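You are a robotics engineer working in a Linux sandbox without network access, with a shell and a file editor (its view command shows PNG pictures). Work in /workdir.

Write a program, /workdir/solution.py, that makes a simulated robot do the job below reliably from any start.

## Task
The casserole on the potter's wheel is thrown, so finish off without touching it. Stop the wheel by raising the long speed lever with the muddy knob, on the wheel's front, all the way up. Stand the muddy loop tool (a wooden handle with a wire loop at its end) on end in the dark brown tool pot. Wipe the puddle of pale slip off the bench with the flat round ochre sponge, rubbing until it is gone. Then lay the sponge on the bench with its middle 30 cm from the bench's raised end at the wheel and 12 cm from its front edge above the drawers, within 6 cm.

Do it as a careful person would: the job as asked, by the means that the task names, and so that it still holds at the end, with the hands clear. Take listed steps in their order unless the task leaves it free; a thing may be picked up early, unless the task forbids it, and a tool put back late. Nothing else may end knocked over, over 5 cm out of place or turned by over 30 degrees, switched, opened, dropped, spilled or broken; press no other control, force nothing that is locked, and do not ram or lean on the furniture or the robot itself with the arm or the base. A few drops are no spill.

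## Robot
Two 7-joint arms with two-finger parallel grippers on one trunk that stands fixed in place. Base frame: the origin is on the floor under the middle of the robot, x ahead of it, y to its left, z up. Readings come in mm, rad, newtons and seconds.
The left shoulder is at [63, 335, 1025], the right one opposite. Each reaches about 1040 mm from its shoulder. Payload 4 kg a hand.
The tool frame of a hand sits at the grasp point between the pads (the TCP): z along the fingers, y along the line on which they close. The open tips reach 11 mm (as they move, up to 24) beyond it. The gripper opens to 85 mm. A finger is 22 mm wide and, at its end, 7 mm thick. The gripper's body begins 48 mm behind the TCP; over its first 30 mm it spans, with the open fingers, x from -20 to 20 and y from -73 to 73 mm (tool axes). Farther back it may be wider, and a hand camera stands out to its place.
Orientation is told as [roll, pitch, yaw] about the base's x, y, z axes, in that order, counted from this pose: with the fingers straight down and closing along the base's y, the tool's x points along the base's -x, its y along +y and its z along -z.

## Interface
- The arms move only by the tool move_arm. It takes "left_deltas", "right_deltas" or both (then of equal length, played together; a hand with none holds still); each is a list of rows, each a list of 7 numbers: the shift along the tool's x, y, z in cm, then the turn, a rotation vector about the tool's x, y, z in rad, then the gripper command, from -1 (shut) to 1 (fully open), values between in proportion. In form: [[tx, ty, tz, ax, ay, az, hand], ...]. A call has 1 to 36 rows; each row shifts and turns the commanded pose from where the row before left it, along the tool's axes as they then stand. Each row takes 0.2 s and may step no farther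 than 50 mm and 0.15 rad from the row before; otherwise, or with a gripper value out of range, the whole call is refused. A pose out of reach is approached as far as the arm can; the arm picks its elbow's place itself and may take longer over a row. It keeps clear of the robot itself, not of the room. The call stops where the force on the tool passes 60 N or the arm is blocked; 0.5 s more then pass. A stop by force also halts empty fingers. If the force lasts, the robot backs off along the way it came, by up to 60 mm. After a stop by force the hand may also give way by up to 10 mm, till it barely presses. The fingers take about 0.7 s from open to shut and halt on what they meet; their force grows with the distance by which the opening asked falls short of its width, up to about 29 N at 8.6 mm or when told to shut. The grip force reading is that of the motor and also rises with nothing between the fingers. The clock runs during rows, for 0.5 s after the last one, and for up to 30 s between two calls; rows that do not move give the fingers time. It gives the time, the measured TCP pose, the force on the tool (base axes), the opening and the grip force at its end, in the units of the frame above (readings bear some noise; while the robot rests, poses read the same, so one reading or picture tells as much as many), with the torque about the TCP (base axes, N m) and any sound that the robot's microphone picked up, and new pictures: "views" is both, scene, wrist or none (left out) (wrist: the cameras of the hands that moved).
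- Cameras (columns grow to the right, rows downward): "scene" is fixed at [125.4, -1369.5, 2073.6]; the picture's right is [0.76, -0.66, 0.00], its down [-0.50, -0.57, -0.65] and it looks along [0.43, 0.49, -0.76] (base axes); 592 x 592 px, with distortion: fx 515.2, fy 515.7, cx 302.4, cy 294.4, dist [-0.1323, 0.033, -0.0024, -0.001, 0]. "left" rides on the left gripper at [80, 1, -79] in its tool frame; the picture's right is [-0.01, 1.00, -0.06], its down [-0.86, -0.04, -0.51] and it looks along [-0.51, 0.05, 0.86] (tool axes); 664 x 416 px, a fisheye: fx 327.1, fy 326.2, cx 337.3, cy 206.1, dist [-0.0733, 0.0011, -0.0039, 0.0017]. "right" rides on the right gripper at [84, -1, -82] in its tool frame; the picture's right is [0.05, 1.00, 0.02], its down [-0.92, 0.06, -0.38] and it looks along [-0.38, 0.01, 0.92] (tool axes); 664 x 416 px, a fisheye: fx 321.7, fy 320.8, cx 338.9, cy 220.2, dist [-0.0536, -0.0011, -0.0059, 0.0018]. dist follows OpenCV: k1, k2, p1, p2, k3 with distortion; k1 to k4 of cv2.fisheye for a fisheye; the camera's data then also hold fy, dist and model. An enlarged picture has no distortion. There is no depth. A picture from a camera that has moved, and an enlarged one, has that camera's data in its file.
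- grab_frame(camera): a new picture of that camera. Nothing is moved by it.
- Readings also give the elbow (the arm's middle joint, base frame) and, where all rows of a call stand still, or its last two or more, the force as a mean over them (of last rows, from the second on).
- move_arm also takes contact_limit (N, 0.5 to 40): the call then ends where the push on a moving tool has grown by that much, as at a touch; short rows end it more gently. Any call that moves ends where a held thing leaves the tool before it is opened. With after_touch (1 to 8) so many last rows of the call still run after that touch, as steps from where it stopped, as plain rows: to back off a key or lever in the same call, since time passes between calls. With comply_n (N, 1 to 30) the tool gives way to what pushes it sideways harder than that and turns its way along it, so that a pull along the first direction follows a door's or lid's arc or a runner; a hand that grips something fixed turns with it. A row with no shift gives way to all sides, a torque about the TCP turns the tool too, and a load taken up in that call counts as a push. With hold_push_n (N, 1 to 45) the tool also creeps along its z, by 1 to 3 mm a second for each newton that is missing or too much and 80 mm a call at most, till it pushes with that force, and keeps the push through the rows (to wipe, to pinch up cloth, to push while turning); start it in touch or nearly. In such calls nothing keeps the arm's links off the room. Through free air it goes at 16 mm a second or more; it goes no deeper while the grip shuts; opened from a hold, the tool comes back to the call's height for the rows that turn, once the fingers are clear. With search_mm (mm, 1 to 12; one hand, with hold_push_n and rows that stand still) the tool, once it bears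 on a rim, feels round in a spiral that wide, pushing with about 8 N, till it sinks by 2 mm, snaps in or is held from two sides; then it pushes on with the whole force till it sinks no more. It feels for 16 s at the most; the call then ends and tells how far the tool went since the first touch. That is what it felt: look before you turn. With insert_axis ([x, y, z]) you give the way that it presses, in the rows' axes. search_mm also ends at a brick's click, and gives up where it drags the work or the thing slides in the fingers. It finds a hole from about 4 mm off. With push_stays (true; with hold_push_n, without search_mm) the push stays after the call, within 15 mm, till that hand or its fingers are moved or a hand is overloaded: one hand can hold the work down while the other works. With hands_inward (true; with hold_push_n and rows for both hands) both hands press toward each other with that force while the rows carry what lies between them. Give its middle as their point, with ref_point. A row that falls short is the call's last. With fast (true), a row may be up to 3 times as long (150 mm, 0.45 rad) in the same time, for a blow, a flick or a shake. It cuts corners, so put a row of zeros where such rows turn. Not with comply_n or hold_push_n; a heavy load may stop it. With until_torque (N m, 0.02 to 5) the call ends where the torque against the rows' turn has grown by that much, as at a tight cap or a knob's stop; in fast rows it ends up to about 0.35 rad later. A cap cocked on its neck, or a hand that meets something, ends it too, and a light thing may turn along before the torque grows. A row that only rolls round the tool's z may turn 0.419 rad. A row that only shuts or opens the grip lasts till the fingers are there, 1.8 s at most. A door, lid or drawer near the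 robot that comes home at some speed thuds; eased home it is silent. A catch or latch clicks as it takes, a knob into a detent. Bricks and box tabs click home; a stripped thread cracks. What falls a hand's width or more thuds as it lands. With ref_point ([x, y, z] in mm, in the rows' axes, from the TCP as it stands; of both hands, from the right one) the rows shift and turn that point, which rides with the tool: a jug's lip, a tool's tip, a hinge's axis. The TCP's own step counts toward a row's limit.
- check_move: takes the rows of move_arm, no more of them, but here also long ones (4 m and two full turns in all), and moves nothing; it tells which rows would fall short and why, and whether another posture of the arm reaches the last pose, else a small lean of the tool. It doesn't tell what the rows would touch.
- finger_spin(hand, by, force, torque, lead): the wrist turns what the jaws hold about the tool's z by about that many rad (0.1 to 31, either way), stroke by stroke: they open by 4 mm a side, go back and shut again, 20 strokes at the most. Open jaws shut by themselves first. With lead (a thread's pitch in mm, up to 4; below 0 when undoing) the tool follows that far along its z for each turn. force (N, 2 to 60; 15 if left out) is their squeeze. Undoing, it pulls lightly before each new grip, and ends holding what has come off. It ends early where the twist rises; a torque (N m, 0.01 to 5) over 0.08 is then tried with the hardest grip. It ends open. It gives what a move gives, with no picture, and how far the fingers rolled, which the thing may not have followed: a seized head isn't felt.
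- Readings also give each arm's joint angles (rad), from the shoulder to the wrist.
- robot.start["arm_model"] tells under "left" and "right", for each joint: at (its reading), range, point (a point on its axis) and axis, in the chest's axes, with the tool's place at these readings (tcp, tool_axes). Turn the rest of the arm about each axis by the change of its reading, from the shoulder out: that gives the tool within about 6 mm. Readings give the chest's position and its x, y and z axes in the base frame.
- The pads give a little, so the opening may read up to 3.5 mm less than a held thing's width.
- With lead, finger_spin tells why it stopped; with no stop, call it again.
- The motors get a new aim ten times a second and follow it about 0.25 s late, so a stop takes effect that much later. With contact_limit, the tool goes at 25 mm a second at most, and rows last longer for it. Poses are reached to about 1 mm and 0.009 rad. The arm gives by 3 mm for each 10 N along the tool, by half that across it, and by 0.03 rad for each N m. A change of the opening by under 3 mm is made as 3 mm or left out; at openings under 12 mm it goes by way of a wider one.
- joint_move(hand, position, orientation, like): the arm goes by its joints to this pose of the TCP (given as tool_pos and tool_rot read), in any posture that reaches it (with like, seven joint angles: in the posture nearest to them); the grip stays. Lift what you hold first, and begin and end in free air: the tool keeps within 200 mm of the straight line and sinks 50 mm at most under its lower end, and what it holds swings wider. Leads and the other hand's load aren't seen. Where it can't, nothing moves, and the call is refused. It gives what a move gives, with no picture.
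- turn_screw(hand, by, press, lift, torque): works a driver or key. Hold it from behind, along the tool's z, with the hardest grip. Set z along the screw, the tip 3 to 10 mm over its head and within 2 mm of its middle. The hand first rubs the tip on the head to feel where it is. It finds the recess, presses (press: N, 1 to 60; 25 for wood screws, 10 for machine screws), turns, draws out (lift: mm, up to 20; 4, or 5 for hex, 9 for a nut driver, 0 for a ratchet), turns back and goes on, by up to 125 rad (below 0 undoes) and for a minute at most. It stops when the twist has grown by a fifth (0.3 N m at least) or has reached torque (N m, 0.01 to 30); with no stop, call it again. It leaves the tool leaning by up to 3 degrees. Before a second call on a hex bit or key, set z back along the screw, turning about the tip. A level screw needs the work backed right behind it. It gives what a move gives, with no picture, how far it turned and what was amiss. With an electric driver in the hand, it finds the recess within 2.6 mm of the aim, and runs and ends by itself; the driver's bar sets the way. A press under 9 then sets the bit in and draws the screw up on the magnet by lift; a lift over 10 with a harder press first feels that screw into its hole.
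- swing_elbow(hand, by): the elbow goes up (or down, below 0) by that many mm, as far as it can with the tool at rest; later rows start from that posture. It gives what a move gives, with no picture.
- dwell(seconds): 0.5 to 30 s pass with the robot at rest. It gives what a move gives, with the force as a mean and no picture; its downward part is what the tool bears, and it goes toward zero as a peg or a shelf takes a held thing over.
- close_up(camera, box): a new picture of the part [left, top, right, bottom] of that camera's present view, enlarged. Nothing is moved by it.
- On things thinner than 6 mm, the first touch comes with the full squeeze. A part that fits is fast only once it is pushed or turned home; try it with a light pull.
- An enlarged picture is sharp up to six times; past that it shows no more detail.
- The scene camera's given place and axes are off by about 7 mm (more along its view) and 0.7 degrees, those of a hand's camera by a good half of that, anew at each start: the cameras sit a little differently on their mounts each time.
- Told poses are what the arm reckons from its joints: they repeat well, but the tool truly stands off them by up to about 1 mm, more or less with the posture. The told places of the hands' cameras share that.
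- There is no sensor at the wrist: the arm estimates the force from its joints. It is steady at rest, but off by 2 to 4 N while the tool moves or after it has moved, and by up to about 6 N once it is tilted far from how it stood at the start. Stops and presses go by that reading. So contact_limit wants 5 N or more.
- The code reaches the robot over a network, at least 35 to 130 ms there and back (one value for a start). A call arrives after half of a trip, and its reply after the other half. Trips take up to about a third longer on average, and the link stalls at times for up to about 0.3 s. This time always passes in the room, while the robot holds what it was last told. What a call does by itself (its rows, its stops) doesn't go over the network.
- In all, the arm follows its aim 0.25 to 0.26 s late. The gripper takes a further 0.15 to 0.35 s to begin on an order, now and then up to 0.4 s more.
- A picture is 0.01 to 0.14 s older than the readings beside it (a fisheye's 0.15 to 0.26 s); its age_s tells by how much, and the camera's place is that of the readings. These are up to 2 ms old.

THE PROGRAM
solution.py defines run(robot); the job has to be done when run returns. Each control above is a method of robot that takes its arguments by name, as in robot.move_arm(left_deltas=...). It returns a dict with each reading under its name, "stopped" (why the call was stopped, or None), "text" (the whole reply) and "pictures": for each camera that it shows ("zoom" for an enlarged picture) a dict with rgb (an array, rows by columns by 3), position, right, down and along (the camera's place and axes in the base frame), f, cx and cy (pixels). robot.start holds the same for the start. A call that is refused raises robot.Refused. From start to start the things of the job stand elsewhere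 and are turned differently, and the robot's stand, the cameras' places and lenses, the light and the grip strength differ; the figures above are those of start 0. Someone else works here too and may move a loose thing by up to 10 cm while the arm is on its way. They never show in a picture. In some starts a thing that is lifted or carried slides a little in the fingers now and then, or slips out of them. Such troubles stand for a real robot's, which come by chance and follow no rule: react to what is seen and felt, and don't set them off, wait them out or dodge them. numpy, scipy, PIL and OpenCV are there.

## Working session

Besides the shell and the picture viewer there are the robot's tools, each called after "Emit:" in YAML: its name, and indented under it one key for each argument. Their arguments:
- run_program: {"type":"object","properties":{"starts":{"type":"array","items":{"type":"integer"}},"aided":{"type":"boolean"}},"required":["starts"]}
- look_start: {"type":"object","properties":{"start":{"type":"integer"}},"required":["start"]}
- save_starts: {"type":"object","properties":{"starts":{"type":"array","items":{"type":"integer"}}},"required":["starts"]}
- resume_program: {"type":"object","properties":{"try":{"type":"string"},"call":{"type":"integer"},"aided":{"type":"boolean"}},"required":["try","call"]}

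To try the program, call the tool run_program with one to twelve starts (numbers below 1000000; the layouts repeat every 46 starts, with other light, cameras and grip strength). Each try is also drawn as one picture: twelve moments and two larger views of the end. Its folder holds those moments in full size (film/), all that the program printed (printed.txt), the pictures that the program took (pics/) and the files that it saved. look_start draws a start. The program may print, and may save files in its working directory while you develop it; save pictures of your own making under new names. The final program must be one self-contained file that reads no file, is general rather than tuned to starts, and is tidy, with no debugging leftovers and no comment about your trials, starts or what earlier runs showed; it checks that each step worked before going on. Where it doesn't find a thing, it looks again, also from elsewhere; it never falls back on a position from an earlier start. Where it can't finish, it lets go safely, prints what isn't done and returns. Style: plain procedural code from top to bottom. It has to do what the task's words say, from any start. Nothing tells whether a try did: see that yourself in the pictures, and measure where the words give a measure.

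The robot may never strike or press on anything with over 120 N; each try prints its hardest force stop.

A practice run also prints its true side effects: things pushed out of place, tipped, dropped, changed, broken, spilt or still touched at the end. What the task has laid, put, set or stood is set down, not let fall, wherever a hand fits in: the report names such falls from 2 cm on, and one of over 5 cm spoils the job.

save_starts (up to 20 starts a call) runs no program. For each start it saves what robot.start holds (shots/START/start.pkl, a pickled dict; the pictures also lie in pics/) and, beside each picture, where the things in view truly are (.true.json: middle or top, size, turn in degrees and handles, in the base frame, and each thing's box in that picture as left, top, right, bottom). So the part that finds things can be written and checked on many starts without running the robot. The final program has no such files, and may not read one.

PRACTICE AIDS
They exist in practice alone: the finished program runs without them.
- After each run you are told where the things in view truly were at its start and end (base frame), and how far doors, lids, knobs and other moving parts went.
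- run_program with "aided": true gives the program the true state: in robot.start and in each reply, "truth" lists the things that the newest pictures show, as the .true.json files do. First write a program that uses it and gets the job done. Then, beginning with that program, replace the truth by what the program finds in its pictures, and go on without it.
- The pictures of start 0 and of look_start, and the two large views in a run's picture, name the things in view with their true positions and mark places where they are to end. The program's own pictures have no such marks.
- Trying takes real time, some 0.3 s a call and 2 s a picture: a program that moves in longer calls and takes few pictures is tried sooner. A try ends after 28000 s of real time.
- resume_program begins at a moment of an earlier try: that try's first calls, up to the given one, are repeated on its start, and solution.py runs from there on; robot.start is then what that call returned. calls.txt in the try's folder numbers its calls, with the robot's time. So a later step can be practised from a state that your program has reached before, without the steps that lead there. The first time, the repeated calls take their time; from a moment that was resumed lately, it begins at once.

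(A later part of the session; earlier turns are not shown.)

Emit:
run_program:
  starts: [17,18,24,0,2,4]
  aided: true

```text
start 17: the program ran to its end; ended at 342 s after 203 calls; force stops 0; side effects: none; picture: runs/012_start17/film.png
truly, at the start (base frame, mm): wheel speed lever middle [811.0, -325.0, 534.0], turned to 20.0 degrees (shut 0.0, open 30.0); muddy loop tool middle [300.0, -576.0, 714.0], turned -73.0 degrees; brown tool pot middle [385.0, -694.0, 764.0], turned 48.0 degrees; muddy round sponge middle [678.0, -567.0, 718.0]; pottery bench top [281.0, -1015.0, 706.0], turned -134.0 degrees; middle-sized clay ball middle [553.0, -762.0, 737.0]; wet clay dab middle [703.0, -493.0, 719.0]
truly, at the end (base frame, mm): wheel speed lever middle [807.0, -329.0, 547.0], turned to 0.0 degrees (shut 0.0, open 30.0); muddy loop tool middle [382.0, -710.0, 776.0], turned 75.0 degrees; brown tool pot middle [385.0, -694.0, 764.0], turned 48.0 degrees; muddy round sponge middle [377.0, -583.0, 718.0]; pottery bench top [281.0, -1015.0, 706.0], turned -134.0 degrees
truly, parts that move: wheel speed lever turns from 0 (shut) to 30 (open) degrees: 20 at the start, -0 to 20 on the way, 0 at the end; wheel head turns from 0 (shut) to 360 (open) degrees: 32795 at the start, 32795 to 39351.5 on the way, 39351.5 at the end; wheel power switch turns from 0 (shut) to 24 (open) degrees: 24 at the start, 24 to 24 on the way, 24 at the end; wheel reverse switch turns from 0 (shut) to 24 (open) degrees: -0 at the start, -0 to -0 on the way, -0 at the end; calliper leg turns from 0 (shut) to 70 (open) degrees: 0 at the start, 0 to 0 on the way, 0 at the end; top bench drawer slides from 0 (shut) to 360 (open) mm: 0 at the start, 0 to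 0 on the way, 0 at the end; banding wheel top turns from 0 (shut) to 360 (open) degrees: -0 at the start, -0 to -0 on the way, -0 at the end; middle bench drawer slides from 0 (shut) to 360 (open) mm: 0 at the start, 0 to 0 on the way, 0 at the end
The attempt failed: stopped in row 4 (right hand): the held thing left the tool; the commanded pose is now the measured one
The attempt failed: stopped in row 2 (right hand): the held thing left the tool; the commanded pose is now the measured one
Done.

start 18: the program ran to its end; ended at 652 s after 432 calls; force stops 0; side effects: none; picture: runs/012_start18/film.png
truly, at the start (base frame, mm): wheel speed lever middle [864.0, 231.0, 540.0], turned to 20.0 degrees (shut 0.0, open 30.0); muddy loop tool middle [747.0, -287.0, 721.0], turned -83.0 degrees; brown tool pot middle [880.0, -344.0, 771.0], turned 179.0 degrees; muddy round sponge middle [960.0, -28.0, 725.0]; pottery bench top [1039.0, -621.0, 713.0], turned -85.0 degrees
truly, at the end (base frame, mm): wheel speed lever middle [865.0, 226.0, 554.0], turned to 0.0 degrees (shut 0.0, open 30.0); muddy loop tool middle [894.0, -333.0, 782.0], turned -141.0 degrees; brown tool pot middle [880.0, -344.0, 771.0], turned 179.0 degrees; muddy round sponge middle [831.0, 9.0, 731.0]; pottery bench top [1039.0, -621.0, 713.0], turned -85.0 degrees
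truly, parts that move: wheel speed lever turns from 0 (shut) to 30 (open) degrees: 20 at the start, -0 to 20 on the way, 0 at the end; wheel head turns from 0 (shut) to 360 (open) degrees: 21789 at the start, 21789 to 29144.4 on the way, 29144.4 at the end; wheel power switch turns from 0 (shut) to 24 (open) degrees: 24 at the start, 24 to 24 on the way, 24 at the end; wheel reverse switch turns from 0 (shut) to 24 (open) degrees: -0 at the start, -0 to -0 on the way, -0 at the end; calliper leg turns from 0 (shut) to 70 (open) degrees: 0 at the start, 0 to 0 on the way, 0 at the end; top bench drawer slides from 0 (shut) to 360 (open) mm: 0 at the start, 0 to 0 on the way, 0 at the end; middle bench drawer slides from 0 (shut) to 360 (open) mm: 0 at the start, 0 to 0 on the way, 0 at the end; banding wheel top turns from 0 (shut) to 360 (open) degrees: -0 at the start, -0 to -0 on the way, -0 at the end
The attempt failed: the pot was not found
The attempt failed: the pot was not found
The attempt failed: the pot was not found
The attempt failed: the pot was not found
The attempt failed: stopped in row 4 (right hand): the held thing left the tool; the commanded pose is now the measured one
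The attempt failed: the sponge was not found
The attempt failed: the sponge was not found
The attempt failed: the sponge was not found
The attempt failed: the sponge was not found
The attempt failed: the sponge was not found
The attempt failed: the sponge was not found
The attempt failed: the sponge was not found
Not done: wipe up the slip and lay the sponge at its place

start 24: the program ran to its end; ended at 235 s after 121 calls; force stops 0; side effects: none; picture: runs/012_start24/film.png
truly, at the start (base frame, mm): wheel speed lever middle [664.0, 133.0, 536.0], turned to 20.0 degrees (shut 0.0, open 30.0); muddy loop tool middle [432.0, -352.0, 716.0], turned 16.0 degrees; brown tool pot middle [602.0, -410.0, 766.0], turned 145.0 degrees; muddy round sponge middle [705.0, -140.0, 720.0]; pottery bench top [661.0, -737.0, 709.0], turned -96.0 degrees; middle-sized clay ball middle [724.0, -371.0, 740.0]; wet clay dab middle [680.0, -66.0, 721.0]
truly, at the end (base frame, mm): wheel speed lever middle [664.0, 128.0, 550.0], turned to 0.0 degrees (shut 0.0, open 30.0); muddy loop tool middle [611.0, -424.0, 778.0], turned 114.0 degrees; brown tool pot middle [602.0, -410.0, 766.0], turned 145.0 degrees; muddy round sponge middle [476.0, -333.0, 720.0]; pottery bench top [661.0, -737.0, 709.0], turned -96.0 degrees
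truly, parts that move: wheel speed lever turns from 0 (shut) to 30 (open) degrees: 20 at the start, -0 to 20 on the way, 0 at the end; wheel head turns from 0 (shut) to 360 (open) degrees: 28462.6 at the start, 28462.6 to 35007 on the way, 35007 at the end; wheel power switch turns from 0 (shut) to 24 (open) degrees: 24 at the start, 24 to 24 on the way, 24 at the end; wheel reverse switch turns from 0 (shut) to 24 (open) degrees: -0 at the start, -0 to -0 on the way, -0 at the end; calliper leg turns from 0 (shut) to 70 (open) degrees: 0 at the start, 0 to 0 on the way, 0 at the end; banding wheel top turns from 0 (shut) to 360 (open) degrees: -0 at the start, -0 to -0 on the way, -0 at the end; top bench drawer slides from 0 (shut) to 360 (open) mm: 0 at the start, 0 to 0 on the way, 0 at the end; middle bench drawer slides from 0 (shut) to 360 (open) mm: 0 at the start, 0 to 0 on the way, 0 at the end
Done.

start 0: the program ran to its end; ended at 227 s after 121 calls; force stops 0; side effects: none; picture: runs/012_start0/film.png
truly, at the start (base frame, mm): wheel speed lever middle [736.0, 84.0, 540.0], turned to 20.0 degrees (shut 0.0, open 30.0); muddy loop tool middle [570.0, -462.0, 720.0], turned -118.0 degrees; brown tool pot middle [702.0, -485.0, 771.0], turned -105.0 degrees; muddy round sponge middle [816.0, -180.0, 725.0]; pottery bench top [857.0, -777.0, 713.0], turned -88.0 degrees
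truly, at the end (base frame, mm): wheel speed lever middle [737.0, 79.0, 554.0], turned to 0.0 degrees (shut 0.0, open 30.0); muddy loop tool middle [717.0, -479.0, 782.0], turned -160.0 degrees; brown tool pot middle [702.0, -485.0, 771.0], turned -105.0 degrees; muddy round sponge middle [616.0, -402.0, 724.0]; pottery bench top [857.0, -777.0, 713.0], turned -88.0 degrees
truly, parts that move: wheel speed lever turns from 0 (shut) to 30 (open) degrees: 20 at the start, -0 to 20 on the way, 0 at the end; wheel head turns from 0 (shut) to 360 (open) degrees: 23409 at the start, 23409 to 31321.9 on the way, 31321.9 at the end; wheel power switch turns from 0 (shut) to 24 (open) degrees: 24 at the start, 24 to 24 on the way, 24 at the end; wheel reverse switch turns from 0 (shut) to 24 (open) degrees: -0 at the start, -0 to -0 on the way, -0 at the end; calliper leg turns from 0 (shut) to 70 (open) degrees: 0 at the start, 0 to 0 on the way, 0 at the end; top bench drawer slides from 0 (shut) to 360 (open) mm: 0 at the start, 0 to 0 on the way, 0 at the end; banding wheel top turns from 0 (shut) to 360 (open) degrees: -0 at the start, -0 to -0 on the way, -0 at the end; middle bench drawer slides from 0 (shut) to 360 (open) mm: 0 at the start, 0 to 0 on the way, 0 at the end
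Done.

start 2: the program ran to its end; ended at 219 s after 112 calls; force stops 0; side effects: none; picture: runs/012_start2/film.png
truly, at the start (base frame, mm): wheel speed lever middle [694.0, 334.0, 547.0], turned to 20.0 degrees (shut 0.0, open 30.0); muddy loop tool middle [580.0, -172.0, 727.0], turned 112.0 degrees; brown tool pot middle [702.0, -231.0, 777.0], turned -77.0 degrees; muddy round sponge middle [768.0, 68.0, 731.0]; pottery bench top [796.0, -530.0, 719.0], turned -89.0 degrees
truly, at the end (base frame, mm): wheel speed lever middle [695.0, 329.0, 560.0], turned to 0.0 degrees (shut 0.0, open 30.0); muddy loop tool middle [713.0, -220.0, 789.0], turned -134.0 degrees; brown tool pot middle [702.0, -231.0, 777.0], turned -77.0 degrees; muddy round sponge middle [563.0, -151.0, 731.0]; pottery bench top [796.0, -530.0, 719.0], turned -89.0 degrees
truly, parts that move: wheel speed lever turns from 0 (shut) to 30 (open) degrees: 20 at the start, -0 to 20 on the way, 0 at the end; wheel head turns from 0 (shut) to 360 (open) degrees: 21893.4 at the start, 21893.4 to 28837.9 on the way, 28837.9 at the end; wheel power switch turns from 0 (shut) to 24 (open) degrees: 24 at the start, 24 to 24 on the way, 24 at the end; wheel reverse switch turns from 0 (shut) to 24 (open) degrees: -0 at the start, -0 to -0 on the way, -0 at the end; top bench drawer slides from 0 (shut) to 360 (open) mm: 0 at the start, 0 to 0 on the way, 0 at the end; calliper leg turns from 0 (shut) to 70 (open) degrees: 0 at the start, 0 to 0 on the way, 0 at the end; banding wheel top turns from 0 (shut) to 360 (open) degrees: -0 at the start, -0 to -0 on the way, -0 at the end; middle bench drawer slides from 0 (shut) to 360 (open) mm: 0 at the start, 0 to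 0 on the way, 0 at the end
Done.

start 4: the program ran to its end; ended at 254 s after 146 calls; force stops 0; side effects: none; picture: runs/012_start4/film.png
truly, at the start (base frame, mm): wheel speed lever middle [703.0, 247.0, 545.0], turned to 20.0 degrees (shut 0.0, open 30.0); muddy loop tool middle [482.0, -231.0, 725.0], turned 48.0 degrees; brown tool pot middle [617.0, -317.0, 775.0], turned 146.0 degrees; muddy round sponge middle [743.0, -26.0, 729.0]; pottery bench top [698.0, -623.0, 718.0], turned -96.0 degrees; wet clay dab middle [718.0, 47.0, 731.0]
truly, at the end (base frame, mm): wheel speed lever middle [702.0, 241.0, 559.0], turned to 0.0 degrees (shut 0.0, open 30.0); muddy loop tool middle [626.0, -330.0, 788.0], turned 128.0 degrees; brown tool pot middle [617.0, -317.0, 775.0], turned 146.0 degrees; muddy round sponge middle [513.0, -221.0, 729.0]; pottery bench top [698.0, -623.0, 718.0], turned -96.0 degrees
truly, parts that move: wheel speed lever turns from 0 (shut) to 30 (open) degrees: 20 at the start, -0 to 20 on the way, 0 at the end; wheel head turns from 0 (shut) to 360 (open) degrees: 21290.7 at the start, 21290.7 to 28572.9 on the way, 28572.9 at the end; wheel power switch turns from 0 (shut) to 24 (open) degrees: 24 at the start, 24 to 24 on the way, 24 at the end; wheel reverse switch turns from 0 (shut) to 24 (open) degrees: -0 at the start, -0 to -0 on the way, -0 at the end; calliper leg turns from 0 (shut) to 70 (open) degrees: 0 at the start, 0 to 0 on the way, 0 at the end; banding wheel top turns from 0 (shut) to 360 (open) degrees: -0 at the start, -0 to -0 on the way, -0 at the end; top bench drawer slides from 0 (shut) to 360 (open) mm: 0 at the start, 0 to 0 on the way, 0 at the end; middle bench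 drawer slides from 0 (shut) to 360 (open) mm: 0 at the start, 0 to 0 on the way, 0 at the end
The attempt failed: stopped in row 2 (right hand): the held thing left the tool; the commanded pose is now the measured one
Done.
```

```bash
cd /workdir && cat src/a_head.py src/b_move.py
```

```text
"""Finish off at the potter's wheel: stop it, put the loop tool away, wipe the bench.

Lengths are in mm and angles in rad. Once the bench is found, all places are in its frame: the
origin is the front corner of its top at the raised end, x runs from the front edge to the wall,
y along the front edge toward the wheel, z up. A pose is a 4 x 4 matrix. The dict `job` holds
the robot, its last readings and what has been found so far.
"""
from itertools import product

import cv2
import numpy as np
from scipy import ndimage
from scipy.spatial import KDTree
from scipy.spatial.transform import Rotation

HANDS = ("left", "right")
X, Y, Z = np.eye(3)
DEG = np.pi / 180
FINGERS_DOWN = np.diag([-1.0, 1.0, -1.0])
OPEN, AROUND_TOOL, SQUEEZED, NEARLY_SHUT = 85.0, 42.0, 47.0, 14.0
CAMERA = np.array([82.0, 0.0, -82.0])
NO_LOAD = np.zeros((0, 5))
ATTEMPTS = 8
HEADINGS = np.arange(-120, 121, 10) * DEG
FIELD = 61 * DEG
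WRIST_TO_TCP, ARM_LENGTH = 310.0, 735.0
REST = np.array([-1.23, 0.0, 0.0, 1.8, -0.68, 1.57, 1.97])

# Sizes of the things.
ROD_RADIUS, KNOB_RADIUS, KNOB_MIDDLE, KNOB_STRAIGHT = 6.5, 17.0, 190.0, 9.0
LEVER_UP = 32.3 * DEG
TOOL_LENGTH, HANDLE_LENGTH, HANDLE_RADIUS = 130.0, 81.0, 7.5
POT_RADIUS, POT_WALL, POT_HEIGHT, POT_FLOOR = 47.0, 5.0, 115.0, 10.0
SPONGE_RADIUS, SPONGE_HEIGHT = 43.0, 25.0
SPONGE_GOAL = np.array([120.0, -300.0])

# The build of the work place: it tells where to look and what to keep clear of.
BENCH_HEIGHT = 715.0
LIP_WIDTH, LIP_HEIGHT = 26.0, 7.0
TRAY_FRONT, TRAY_TOP = 258.0, -32.0
LEVER_MOUNT = np.array([238.0, 143.0, -182.0])
KEEP_OUT = np.array([
    [[0, -2000, -800], [900, 0, 0]],           # bench
    [[-40, -2000, -800], [0, -80, -90]],       # drawer handles
    [[0, -26, 0], [450, 0, 7]],                # raised end
    [[272, -26, 0], [318, 0, 20]],             # clay on the raised end
    [[256, 0, -110], [700, 475, -28]],         # splash tray
    [[272, 0, -800], [700, 465, -100]],        # wheel housing
    [[320, 100, -100], [620, 400, 165]],       # casserole
    [[330, -2000, 0], [900, -268, 95]],        # low things at the back of the bench
    [[405, -268, 0], [900, 0, 40]],
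    [[240, -2000, 0], [900, -480, 25]],
    [[510, -2000, 0], [900, 70, 270]],         # tall things at the wall
], float)
SWEEP = [(130, -280, 0), (250, -160, 30), (220, -420, 10), (90, -130, 10), (110, -300, 35), (120, -520, 10)]
BENCH_CELLS = np.mgrid[3:420, -640:-28, 0:1][..., 0].transpose(1, 2, 0).astype(float)
TRUNK = np.array([[[-200, -445, 690], [175, 445, 745]], [[-100, -100, 0], [100, 100, 700]]], float)


class Mishap(Exception):
    """An attempt at a step went wrong."""
# ---------------------------------------------------------------- poses

def shift(v):
    T = np.eye(4)
    T[:len(v), 3] = v
    return T


def turn(axis, angle):
    T = np.eye(4)
    T[:3, :3] = Rotation.from_rotvec(axis * angle).as_matrix()
    return T


def apply(T, points):
    return np.asarray(points, float) @ T[:3, :3].T + T[:3, 3]


def norm(v):
    return np.linalg.norm(v, axis=-1)


def unit(v):
    return v / norm(v)[..., None]


def toward(heading):
    return np.array([np.cos(heading), np.sin(heading)])


def facing(heading, tilt):
    """Fingers leaning from straight down toward the heading, the camera on that side."""
    return turn(Z, heading) @ turn(Y, -tilt) @ turn(X, np.pi)


def tip_reach(width):
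    """How far the finger tips reach beyond the TCP at this opening."""
    return np.sqrt(57.15 ** 2 - (width / 2 - 6.2) ** 2) - 33.15


def hand_balls(width):
    """The hand as balls in the tool frame: x, y, z, radius, clearance wanted."""
    tip, half = tip_reach(width), width / 2
    side = np.array([
        [7.5, half + 3.5, tip - 3.5, 3.5, 2], [-7.5, half + 3.5, tip - 3.5, 3.5, 2],
        [0, half + 6, tip - 18, 10, 4], [0, half + 6, tip - 32, 11, 4],
        [0, half + 7, tip - 46, 14, 5], [0, half + 20, tip - 50, 13, 6],
        [0, half / 2 + 38, -55, 14, 8], [0, 57, -78, 14, 8],
        [0, half / 2 + 8, -48, 19, 8], [0, 22, -72, 21, 10], [58, 28, -153, 24, 15]])
    middle = [[0, 0, z, 41, 20] for z in (-125, -160, -200, -245)]
    middle += [[-42, 0, -98, 17, 10], [82, 0, -100, 21, 15], [55, 0, -115, 12, 15]]
    return np.vstack([side, side * [1, -1, 1, 1, 1], middle])


def lowest_tip(T, width):
    tips = hand_balls(width)
    tips = tips[tips[:, 3] < 4]
    return (apply(T, tips[:, :3])[:, 2] - tips[:, 3]).min()


def tips_at(place, attitude, width, height):
    """The pose with the pads' ends over a place and their lowest corner at this height."""
    T = shift(place) @ attitude @ shift([0, 0, 8 - tip_reach(width)])
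    return shift([0, 0, height - lowest_tip(T, width)]) @ T


def raised(T, height):
    """The pose moved straight up to this height, unless it is higher already."""
    return shift([0, 0, max(0.0, height - T[2, 3])]) @ T


# ---------------------------------------------------------------- arm model

def arm_chain(job, hand, q):
    """Tool poses, joint axes and joint points for rows of joint angles."""
    model = job["robot"].start["arm_model"][hand]
    chest = shift(job["now"]["chest position"])
    chest[:3, :3] = np.transpose(job["now"]["chest axes"])
    T = np.tile(np.linalg.inv(job["bench"]) @ chest, (len(q), 1, 1))
    axes, points = [], []
    for axis, point, angle in zip(np.array(model["axis"]), np.array(model["point"]),
                                  (q - model["at"]).T):
        axes.append(T[:, :3, :3] @ axis)
        points.append(T[:, :3, :3] @ point + T[:, :3, 3])
        joint = np.tile(np.eye(4), (len(q), 1, 1))
        joint[:, :3, :3] = Rotation.from_rotvec(np.outer(angle, axis)).as_matrix()
        joint[:, :3, 3] = point - joint[:, :3, :3] @ point
        T = T @ joint
    tool = shift(model["tcp"])
    tool[:3, :3] = np.transpose(model["tool_axes"])
    return T @ tool, np.stack(axes, 1), np.stack(points, 1)


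def pose_gap(A, B):
    """Shift and rotation vector that lead from poses A to poses B."""
    spin = Rotation.from_matrix(B[..., :3, :3] @ np.swapaxes(A[..., :3, :3], -1, -2))
    return B[..., :3, 3] - A[..., :3, 3], spin.as_rotvec()


def between(A, B, part):
    way, spin = pose_gap(A, B)
    T = A.copy()
    T[..., :3, :3] = Rotation.from_rotvec(spin * part).as_matrix() @ A[..., :3, :3]
    T[..., :3, 3] += way * part
    return T


def solve(job, hand, q, goals, rounds):
    """Damped least-squares steps of the joints toward the goal poses."""
    for _ in range(rounds):
        T, axes, points = arm_chain(job, hand, q)
        way, spin = pose_gap(T, goals)
        Jt = np.concatenate([np.cross(axes, T[:, None, :3, 3] - points) / 1000, axes], 2)
        gap = np.concatenate([way / 1000, spin], 1)[..., None]
        step = (Jt @ np.linalg.solve(np.swapaxes(Jt, 1, 2) @ Jt + 2e-4 * np.eye(6), gap))[..., 0]
        q = q + step / np.maximum(1, np.abs(step).max(1, keepdims=True) / 0.6)
    return q


def box_distance(boxes, points):
    beyond = np.maximum(boxes[:, 0] - points[..., None, :], points[..., None, :] - boxes[:, 1])
    return norm(np.maximum(beyond, 0)).min(-1)


def free_space(job, points):
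    """Distance from points to the furniture, the trunk and the wall of the pot."""
    free = np.minimum(box_distance(KEEP_OUT, points),
                      box_distance(TRUNK, apply(job["bench"], points)))
    if job["pot"] is not None:
        out = norm(points[..., :2] - job["pot"]) - POT_RADIUS
        top = POT_FLOOR + TOOL_LENGTH
        if not job["pot_filled"]:
            out, top = np.maximum(out, -out - POT_WALL), POT_HEIGHT
        free = np.minimum(free, np.hypot(np.maximum(out, 0), np.maximum(points[..., 2] - top, 0)))
    return free


def crowding(job, T, balls):
    """0 where the hand has the clearance it wants, 1 where it touches."""
    centres = balls[:, :3] @ np.swapaxes(T[..., :3, :3], -1, -2) + T[..., None, :3, 3]
    return np.maximum(0, 1 - ((free_space(job, centres) - balls[:, 3]) / balls[:, 4]).min(-1))


def strain(job, hand, q, balls, goals=None):
    """0 for an easy posture, 1 or more at a collision, a joint's end or a missed goal."""
    T, _, points = arm_chain(job, hand, q)
    part = np.linspace(0, 1, 6)[:, None]
    forearm = points[:, 3:4] * (1 - part) + points[:, 5:6] * part
    low, high = np.transpose(job["robot"].start["arm_model"][hand]["range"])
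    wrist = points[:, 5:6] * (1 - part) + T[:, None, :3, 3] * part
    other = arm_chain(job, HANDS[1 - HANDS.index(hand)], REST[None])[0][0]
    apart = norm(np.concatenate([forearm, wrist], 1) - apply(other, -70 * Z)).min(1)
    worst = [crowding(job, T, balls), 1 - (free_space(job, forearm).min(1) - 65) / 50,
             1 - (np.minimum(q - low, high - q).min(1) - 0.05) / 0.3, 1 - (apart - 190) / 60]
    if goals is not None:
        way, spin = pose_gap(T, goals)
        worst.append(norm(way) / 4 + norm(spin) / 0.03 - 0.25)
    return np.max(worst, 0)


def follow(job, hand, q, goals, balls, steps):
    """Play straight moves through: the last posture, the worst strain, the joints' travel."""
    start = arm_chain(job, hand, q)[0]
    worst = travel = np.zeros(len(q))
    for part in np.arange(1, steps + 1) / steps:
        aim, before = between(start, goals, part), q
        q = solve(job, hand, q, aim, 3)
        worst = np.maximum(worst, strain(job, hand, q, balls, aim))
        travel = travel + np.abs(q - before).max(1)
    way, spin = pose_gap(start, goals)
    whirl = travel / (0.3 + norm(way) / 100 + 2 * norm(spin))
    return q, np.maximum(worst, 2 * whirl - 1.3), travel


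def swing(job, hand, q, goals, balls):
    """The same for moves by the joints, which may not stray far from the straight line."""
    first, last = arm_chain(job, hand, q)[0][:, :3, 3], arm_chain(job, hand, goals)[0][:, :3, 3]
    worst = np.zeros(len(q))
    for part in np.arange(1, 11) / 10:
        posture = q + (goals - q) * part
        at = arm_chain(job, hand, posture)[0][:, :3, 3]
        sunk = np.minimum(first[:, 2], last[:, 2]) - at[:, 2]
        astray = norm(first + (last - first) * part - at)
        worst = np.max([worst, strain(job, hand, posture, balls), sunk / 20 - 1.2,
                        astray / 50 - 3], 0)
    return goals, worst, np.abs(goals - q).max(1)


def stretch(job, hand, T):
    """0 where the wrist is within easy reach of the shoulder, 1 at arm's length."""
    shoulder = arm_chain(job, hand, REST[None])[2][0, 1]
    far = norm(T[..., :3, 3] - WRIST_TO_TCP * T[..., :3, 2] - shoulder)
    return np.maximum(0, np.maximum(1 - (ARM_LENGTH - 2 - far) / 30, (320 - far) / 55))


def plan(job, hand, routes, costs, width):
    """Ways for this hand to play one of the routes: (cost, hand, route's index, posture).

    The posture is that to swing into by the joints, or None to go there in a straight line.
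    """
    balls = hand_balls(width)
    on_the_way = np.vstack([hand_balls(job["width"][hand]), job["load"]])
    rough = np.maximum(stretch(job, hand, routes), crowding(job, routes, balls)).max(1)
    costs = costs + 3 * rough ** 2
    picks = [i for i in np.argsort(costs) if rough[i] < 1][:70]
    if not picks:
        return []
    routes, now = routes[picks], np.tile(job["now"][hand + "_joint angles"], (len(picks), 1))
    ways = []
    for seed in [None, *product((-0.7, 0.0, 0.7), (1.0, -1.0))]:
        if seed is None:
            first, worst, travel = follow(job, hand, now, routes[:, 0], on_the_way, 14)
        else:
            q = np.tile([0, 0.8, seed[0], 1.5, 0, seed[1], 0], (len(picks), 1))
            q = (solve(job, hand, q, routes[:, 0], 18) + np.pi) % (2 * np.pi) - np.pi
            first, worst, travel = swing(job, hand, now, q, on_the_way)
            worst = np.maximum(worst, strain(job, hand, q, on_the_way, routes[:, 0]))
            lowest = np.minimum(pose(job, hand)[2, 3], routes[:, 0, 2, 3])
            travel = travel + np.where(lowest < 110, 12.0, 1.5)
        q = first
        for leg in range(1, routes.shape[1]):
            q, more, _ = follow(job, hand, q, routes[:, leg], balls, 4)
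            worst = np.maximum(worst, more)
        total = costs[picks] + 4 * worst ** 2 + 0.15 * travel + 0.2 * first[:, 2] ** 2
        ways += [(total[k], hand, picks[k], None if seed is None else first[k])
                 for k in np.flatnonzero(worst < 1)]
    return ways


# ---------------------------------------------------------------- moving

def pose(job, hand):
    T = shift(job["now"][hand + "_tool_pos"])
    T[:3, :3] = Rotation.from_euler("xyz", job["now"][hand + "_tool_rot"]).as_matrix() @ FINGERS_DOWN
    return np.linalg.inv(job["bench"]) @ T


def opening(job, hand):
    return job["now"][hand + "_gripper_width"]


def play(job, hand, rows, **options):
    """Play rows of move_arm; tell why they were stopped, or None."""
    for first in range(0, len(rows), 36):
        part = {hand + "_deltas": np.array(rows[first:first + 36], float).tolist()}
        job["now"] = job["robot"].move_arm(**part, **options)
        if job["now"]["stopped"]:
            return job["now"]["stopped"]
    return None


def move(job, hand, poses, step=40.0, **options):
    """Go through the poses in straight lines, `step` mm a row."""
    rows, last = [], pose(job, hand)
    for goal in poses:
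        way, spin = pose_gap(last, goal)
        count, start = int(max(norm(way) / step, norm(spin) / 0.13)) + 1, last
        for k in range(1, count + 1):
            T = between(start, goal, k / count)
            way, spin = pose_gap(np.eye(4), np.linalg.inv(last) @ T)
            rows.append([*way / 10, *spin, 2 * job["width"][hand] / OPEN - 1])
            last = T
    return play(job, hand, rows, **options)


def go(job, hand, poses, step=40.0):
    """A move that is to meet nothing and lose nothing."""
    stopped = move(job, hand, poses, step)
    if stopped or not arrived(job, hand, poses[-1]):
        raise Mishap(stopped or "the arm fell short")


def arrived(job, hand, T):
    way, spin = pose_gap(pose(job, hand), T)
    return norm(way) < 8 and norm(spin) < 0.06


def set_fingers(job, hand, width):
    job["width"][hand] = width
    play(job, hand, [[0, 0, 0, 0, 0, 0, 2 * width / OPEN - 1]] * 2)


def ease_fingers(job, hand, width):
    """Change the opening bit by bit, and move the hand so that the tips keep their depth."""
    widths = 110 - np.geomspace(110 - job["width"][hand], 110 - width, 6)
    job["width"][hand] = width
    rows = []
    for before, after in zip(widths, widths[1:]):
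        order = min(1.0, 2 * after / OPEN - 1)
        rows += [[0, 0, 0, 0, 0, 0, order],
                 [0, 0, (tip_reach(before) - tip_reach(after)) / 10, 0, 0, 0, order]]
    play(job, hand, rows)


def swing_to(job, hand, T, posture):
    T = job["bench"] @ T
    angles = Rotation.from_matrix(T[:3, :3] @ FINGERS_DOWN).as_euler("xyz")
    job["now"] = job["robot"].joint_move(hand=hand, position=T[:3, 3].tolist(),
                                         orientation=angles.tolist(),
                                         like=[float(a) for a in posture])


def rest(job, hand):
    """Bring an arm up beside the trunk, from where its camera looks over the work place."""
    T = arm_chain(job, hand, REST[None])[0][0]
    if job["busy"] == hand:
        job["busy"] = None
        move(job, hand, [raised(pose(job, hand), 220)])
    for _ in range(3):
        try:
            swing_to(job, hand, T, REST)
            break
        except job["robot"].Refused:
            here = pose(job, hand)
            move(job, hand, [raised(between(here, T, 0.4), min(T[2, 3], here[2, 3] + 200))])


def approach(job, what, routes, costs, width):
    """Choose a hand and one of the routes, and go to its first pose: (hand, route's index).

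    The costs are one list for both hands or a list for each. With every failed attempt they are
    stirred a little more, so that another way gets its turn.
    """
    routes, ways = np.array(routes), []
    stir = np.random.default_rng(job["attempt"]).random((len(HANDS), len(routes)))
    for hand, own in zip(HANDS, costs + 0.25 * max(0, job["attempt"] - 1) * stir):
        if len(job["load"]) and hand != job["busy"]:
            continue
        change = 0.0 if job["busy"] in (hand, None) else 0.4
        across = apply(job["bench"], routes[0, -1, :3, 3])[1] * (1 if hand == "right" else -1)
        ways += plan(job, hand, routes, own + change + max(0, across) / 400, width)
    for _, hand, index, posture in sorted(ways, key=lambda way: way[0])[:12]:
        if job["busy"] not in (hand, None):
            rest(job, job["busy"])
        job["busy"] = hand
        try:
            if posture is None:
                move(job, hand, [routes[index, 0]])
            else:
                swing_to(job, hand, routes[index, 0], posture)
        except job["robot"].Refused:
            continue
        if job["now"]["stopped"] or not arrived(job, hand, routes[index, 0]):
            raise Mishap(job["now"]["stopped"] or "the arm fell short of " + what)
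        print("   approach", what, hand, "swing" if posture is not None else "", "%.1f" % _)  #dbg
        return hand, index
    raise Mishap("no arm reaches " + what)
```

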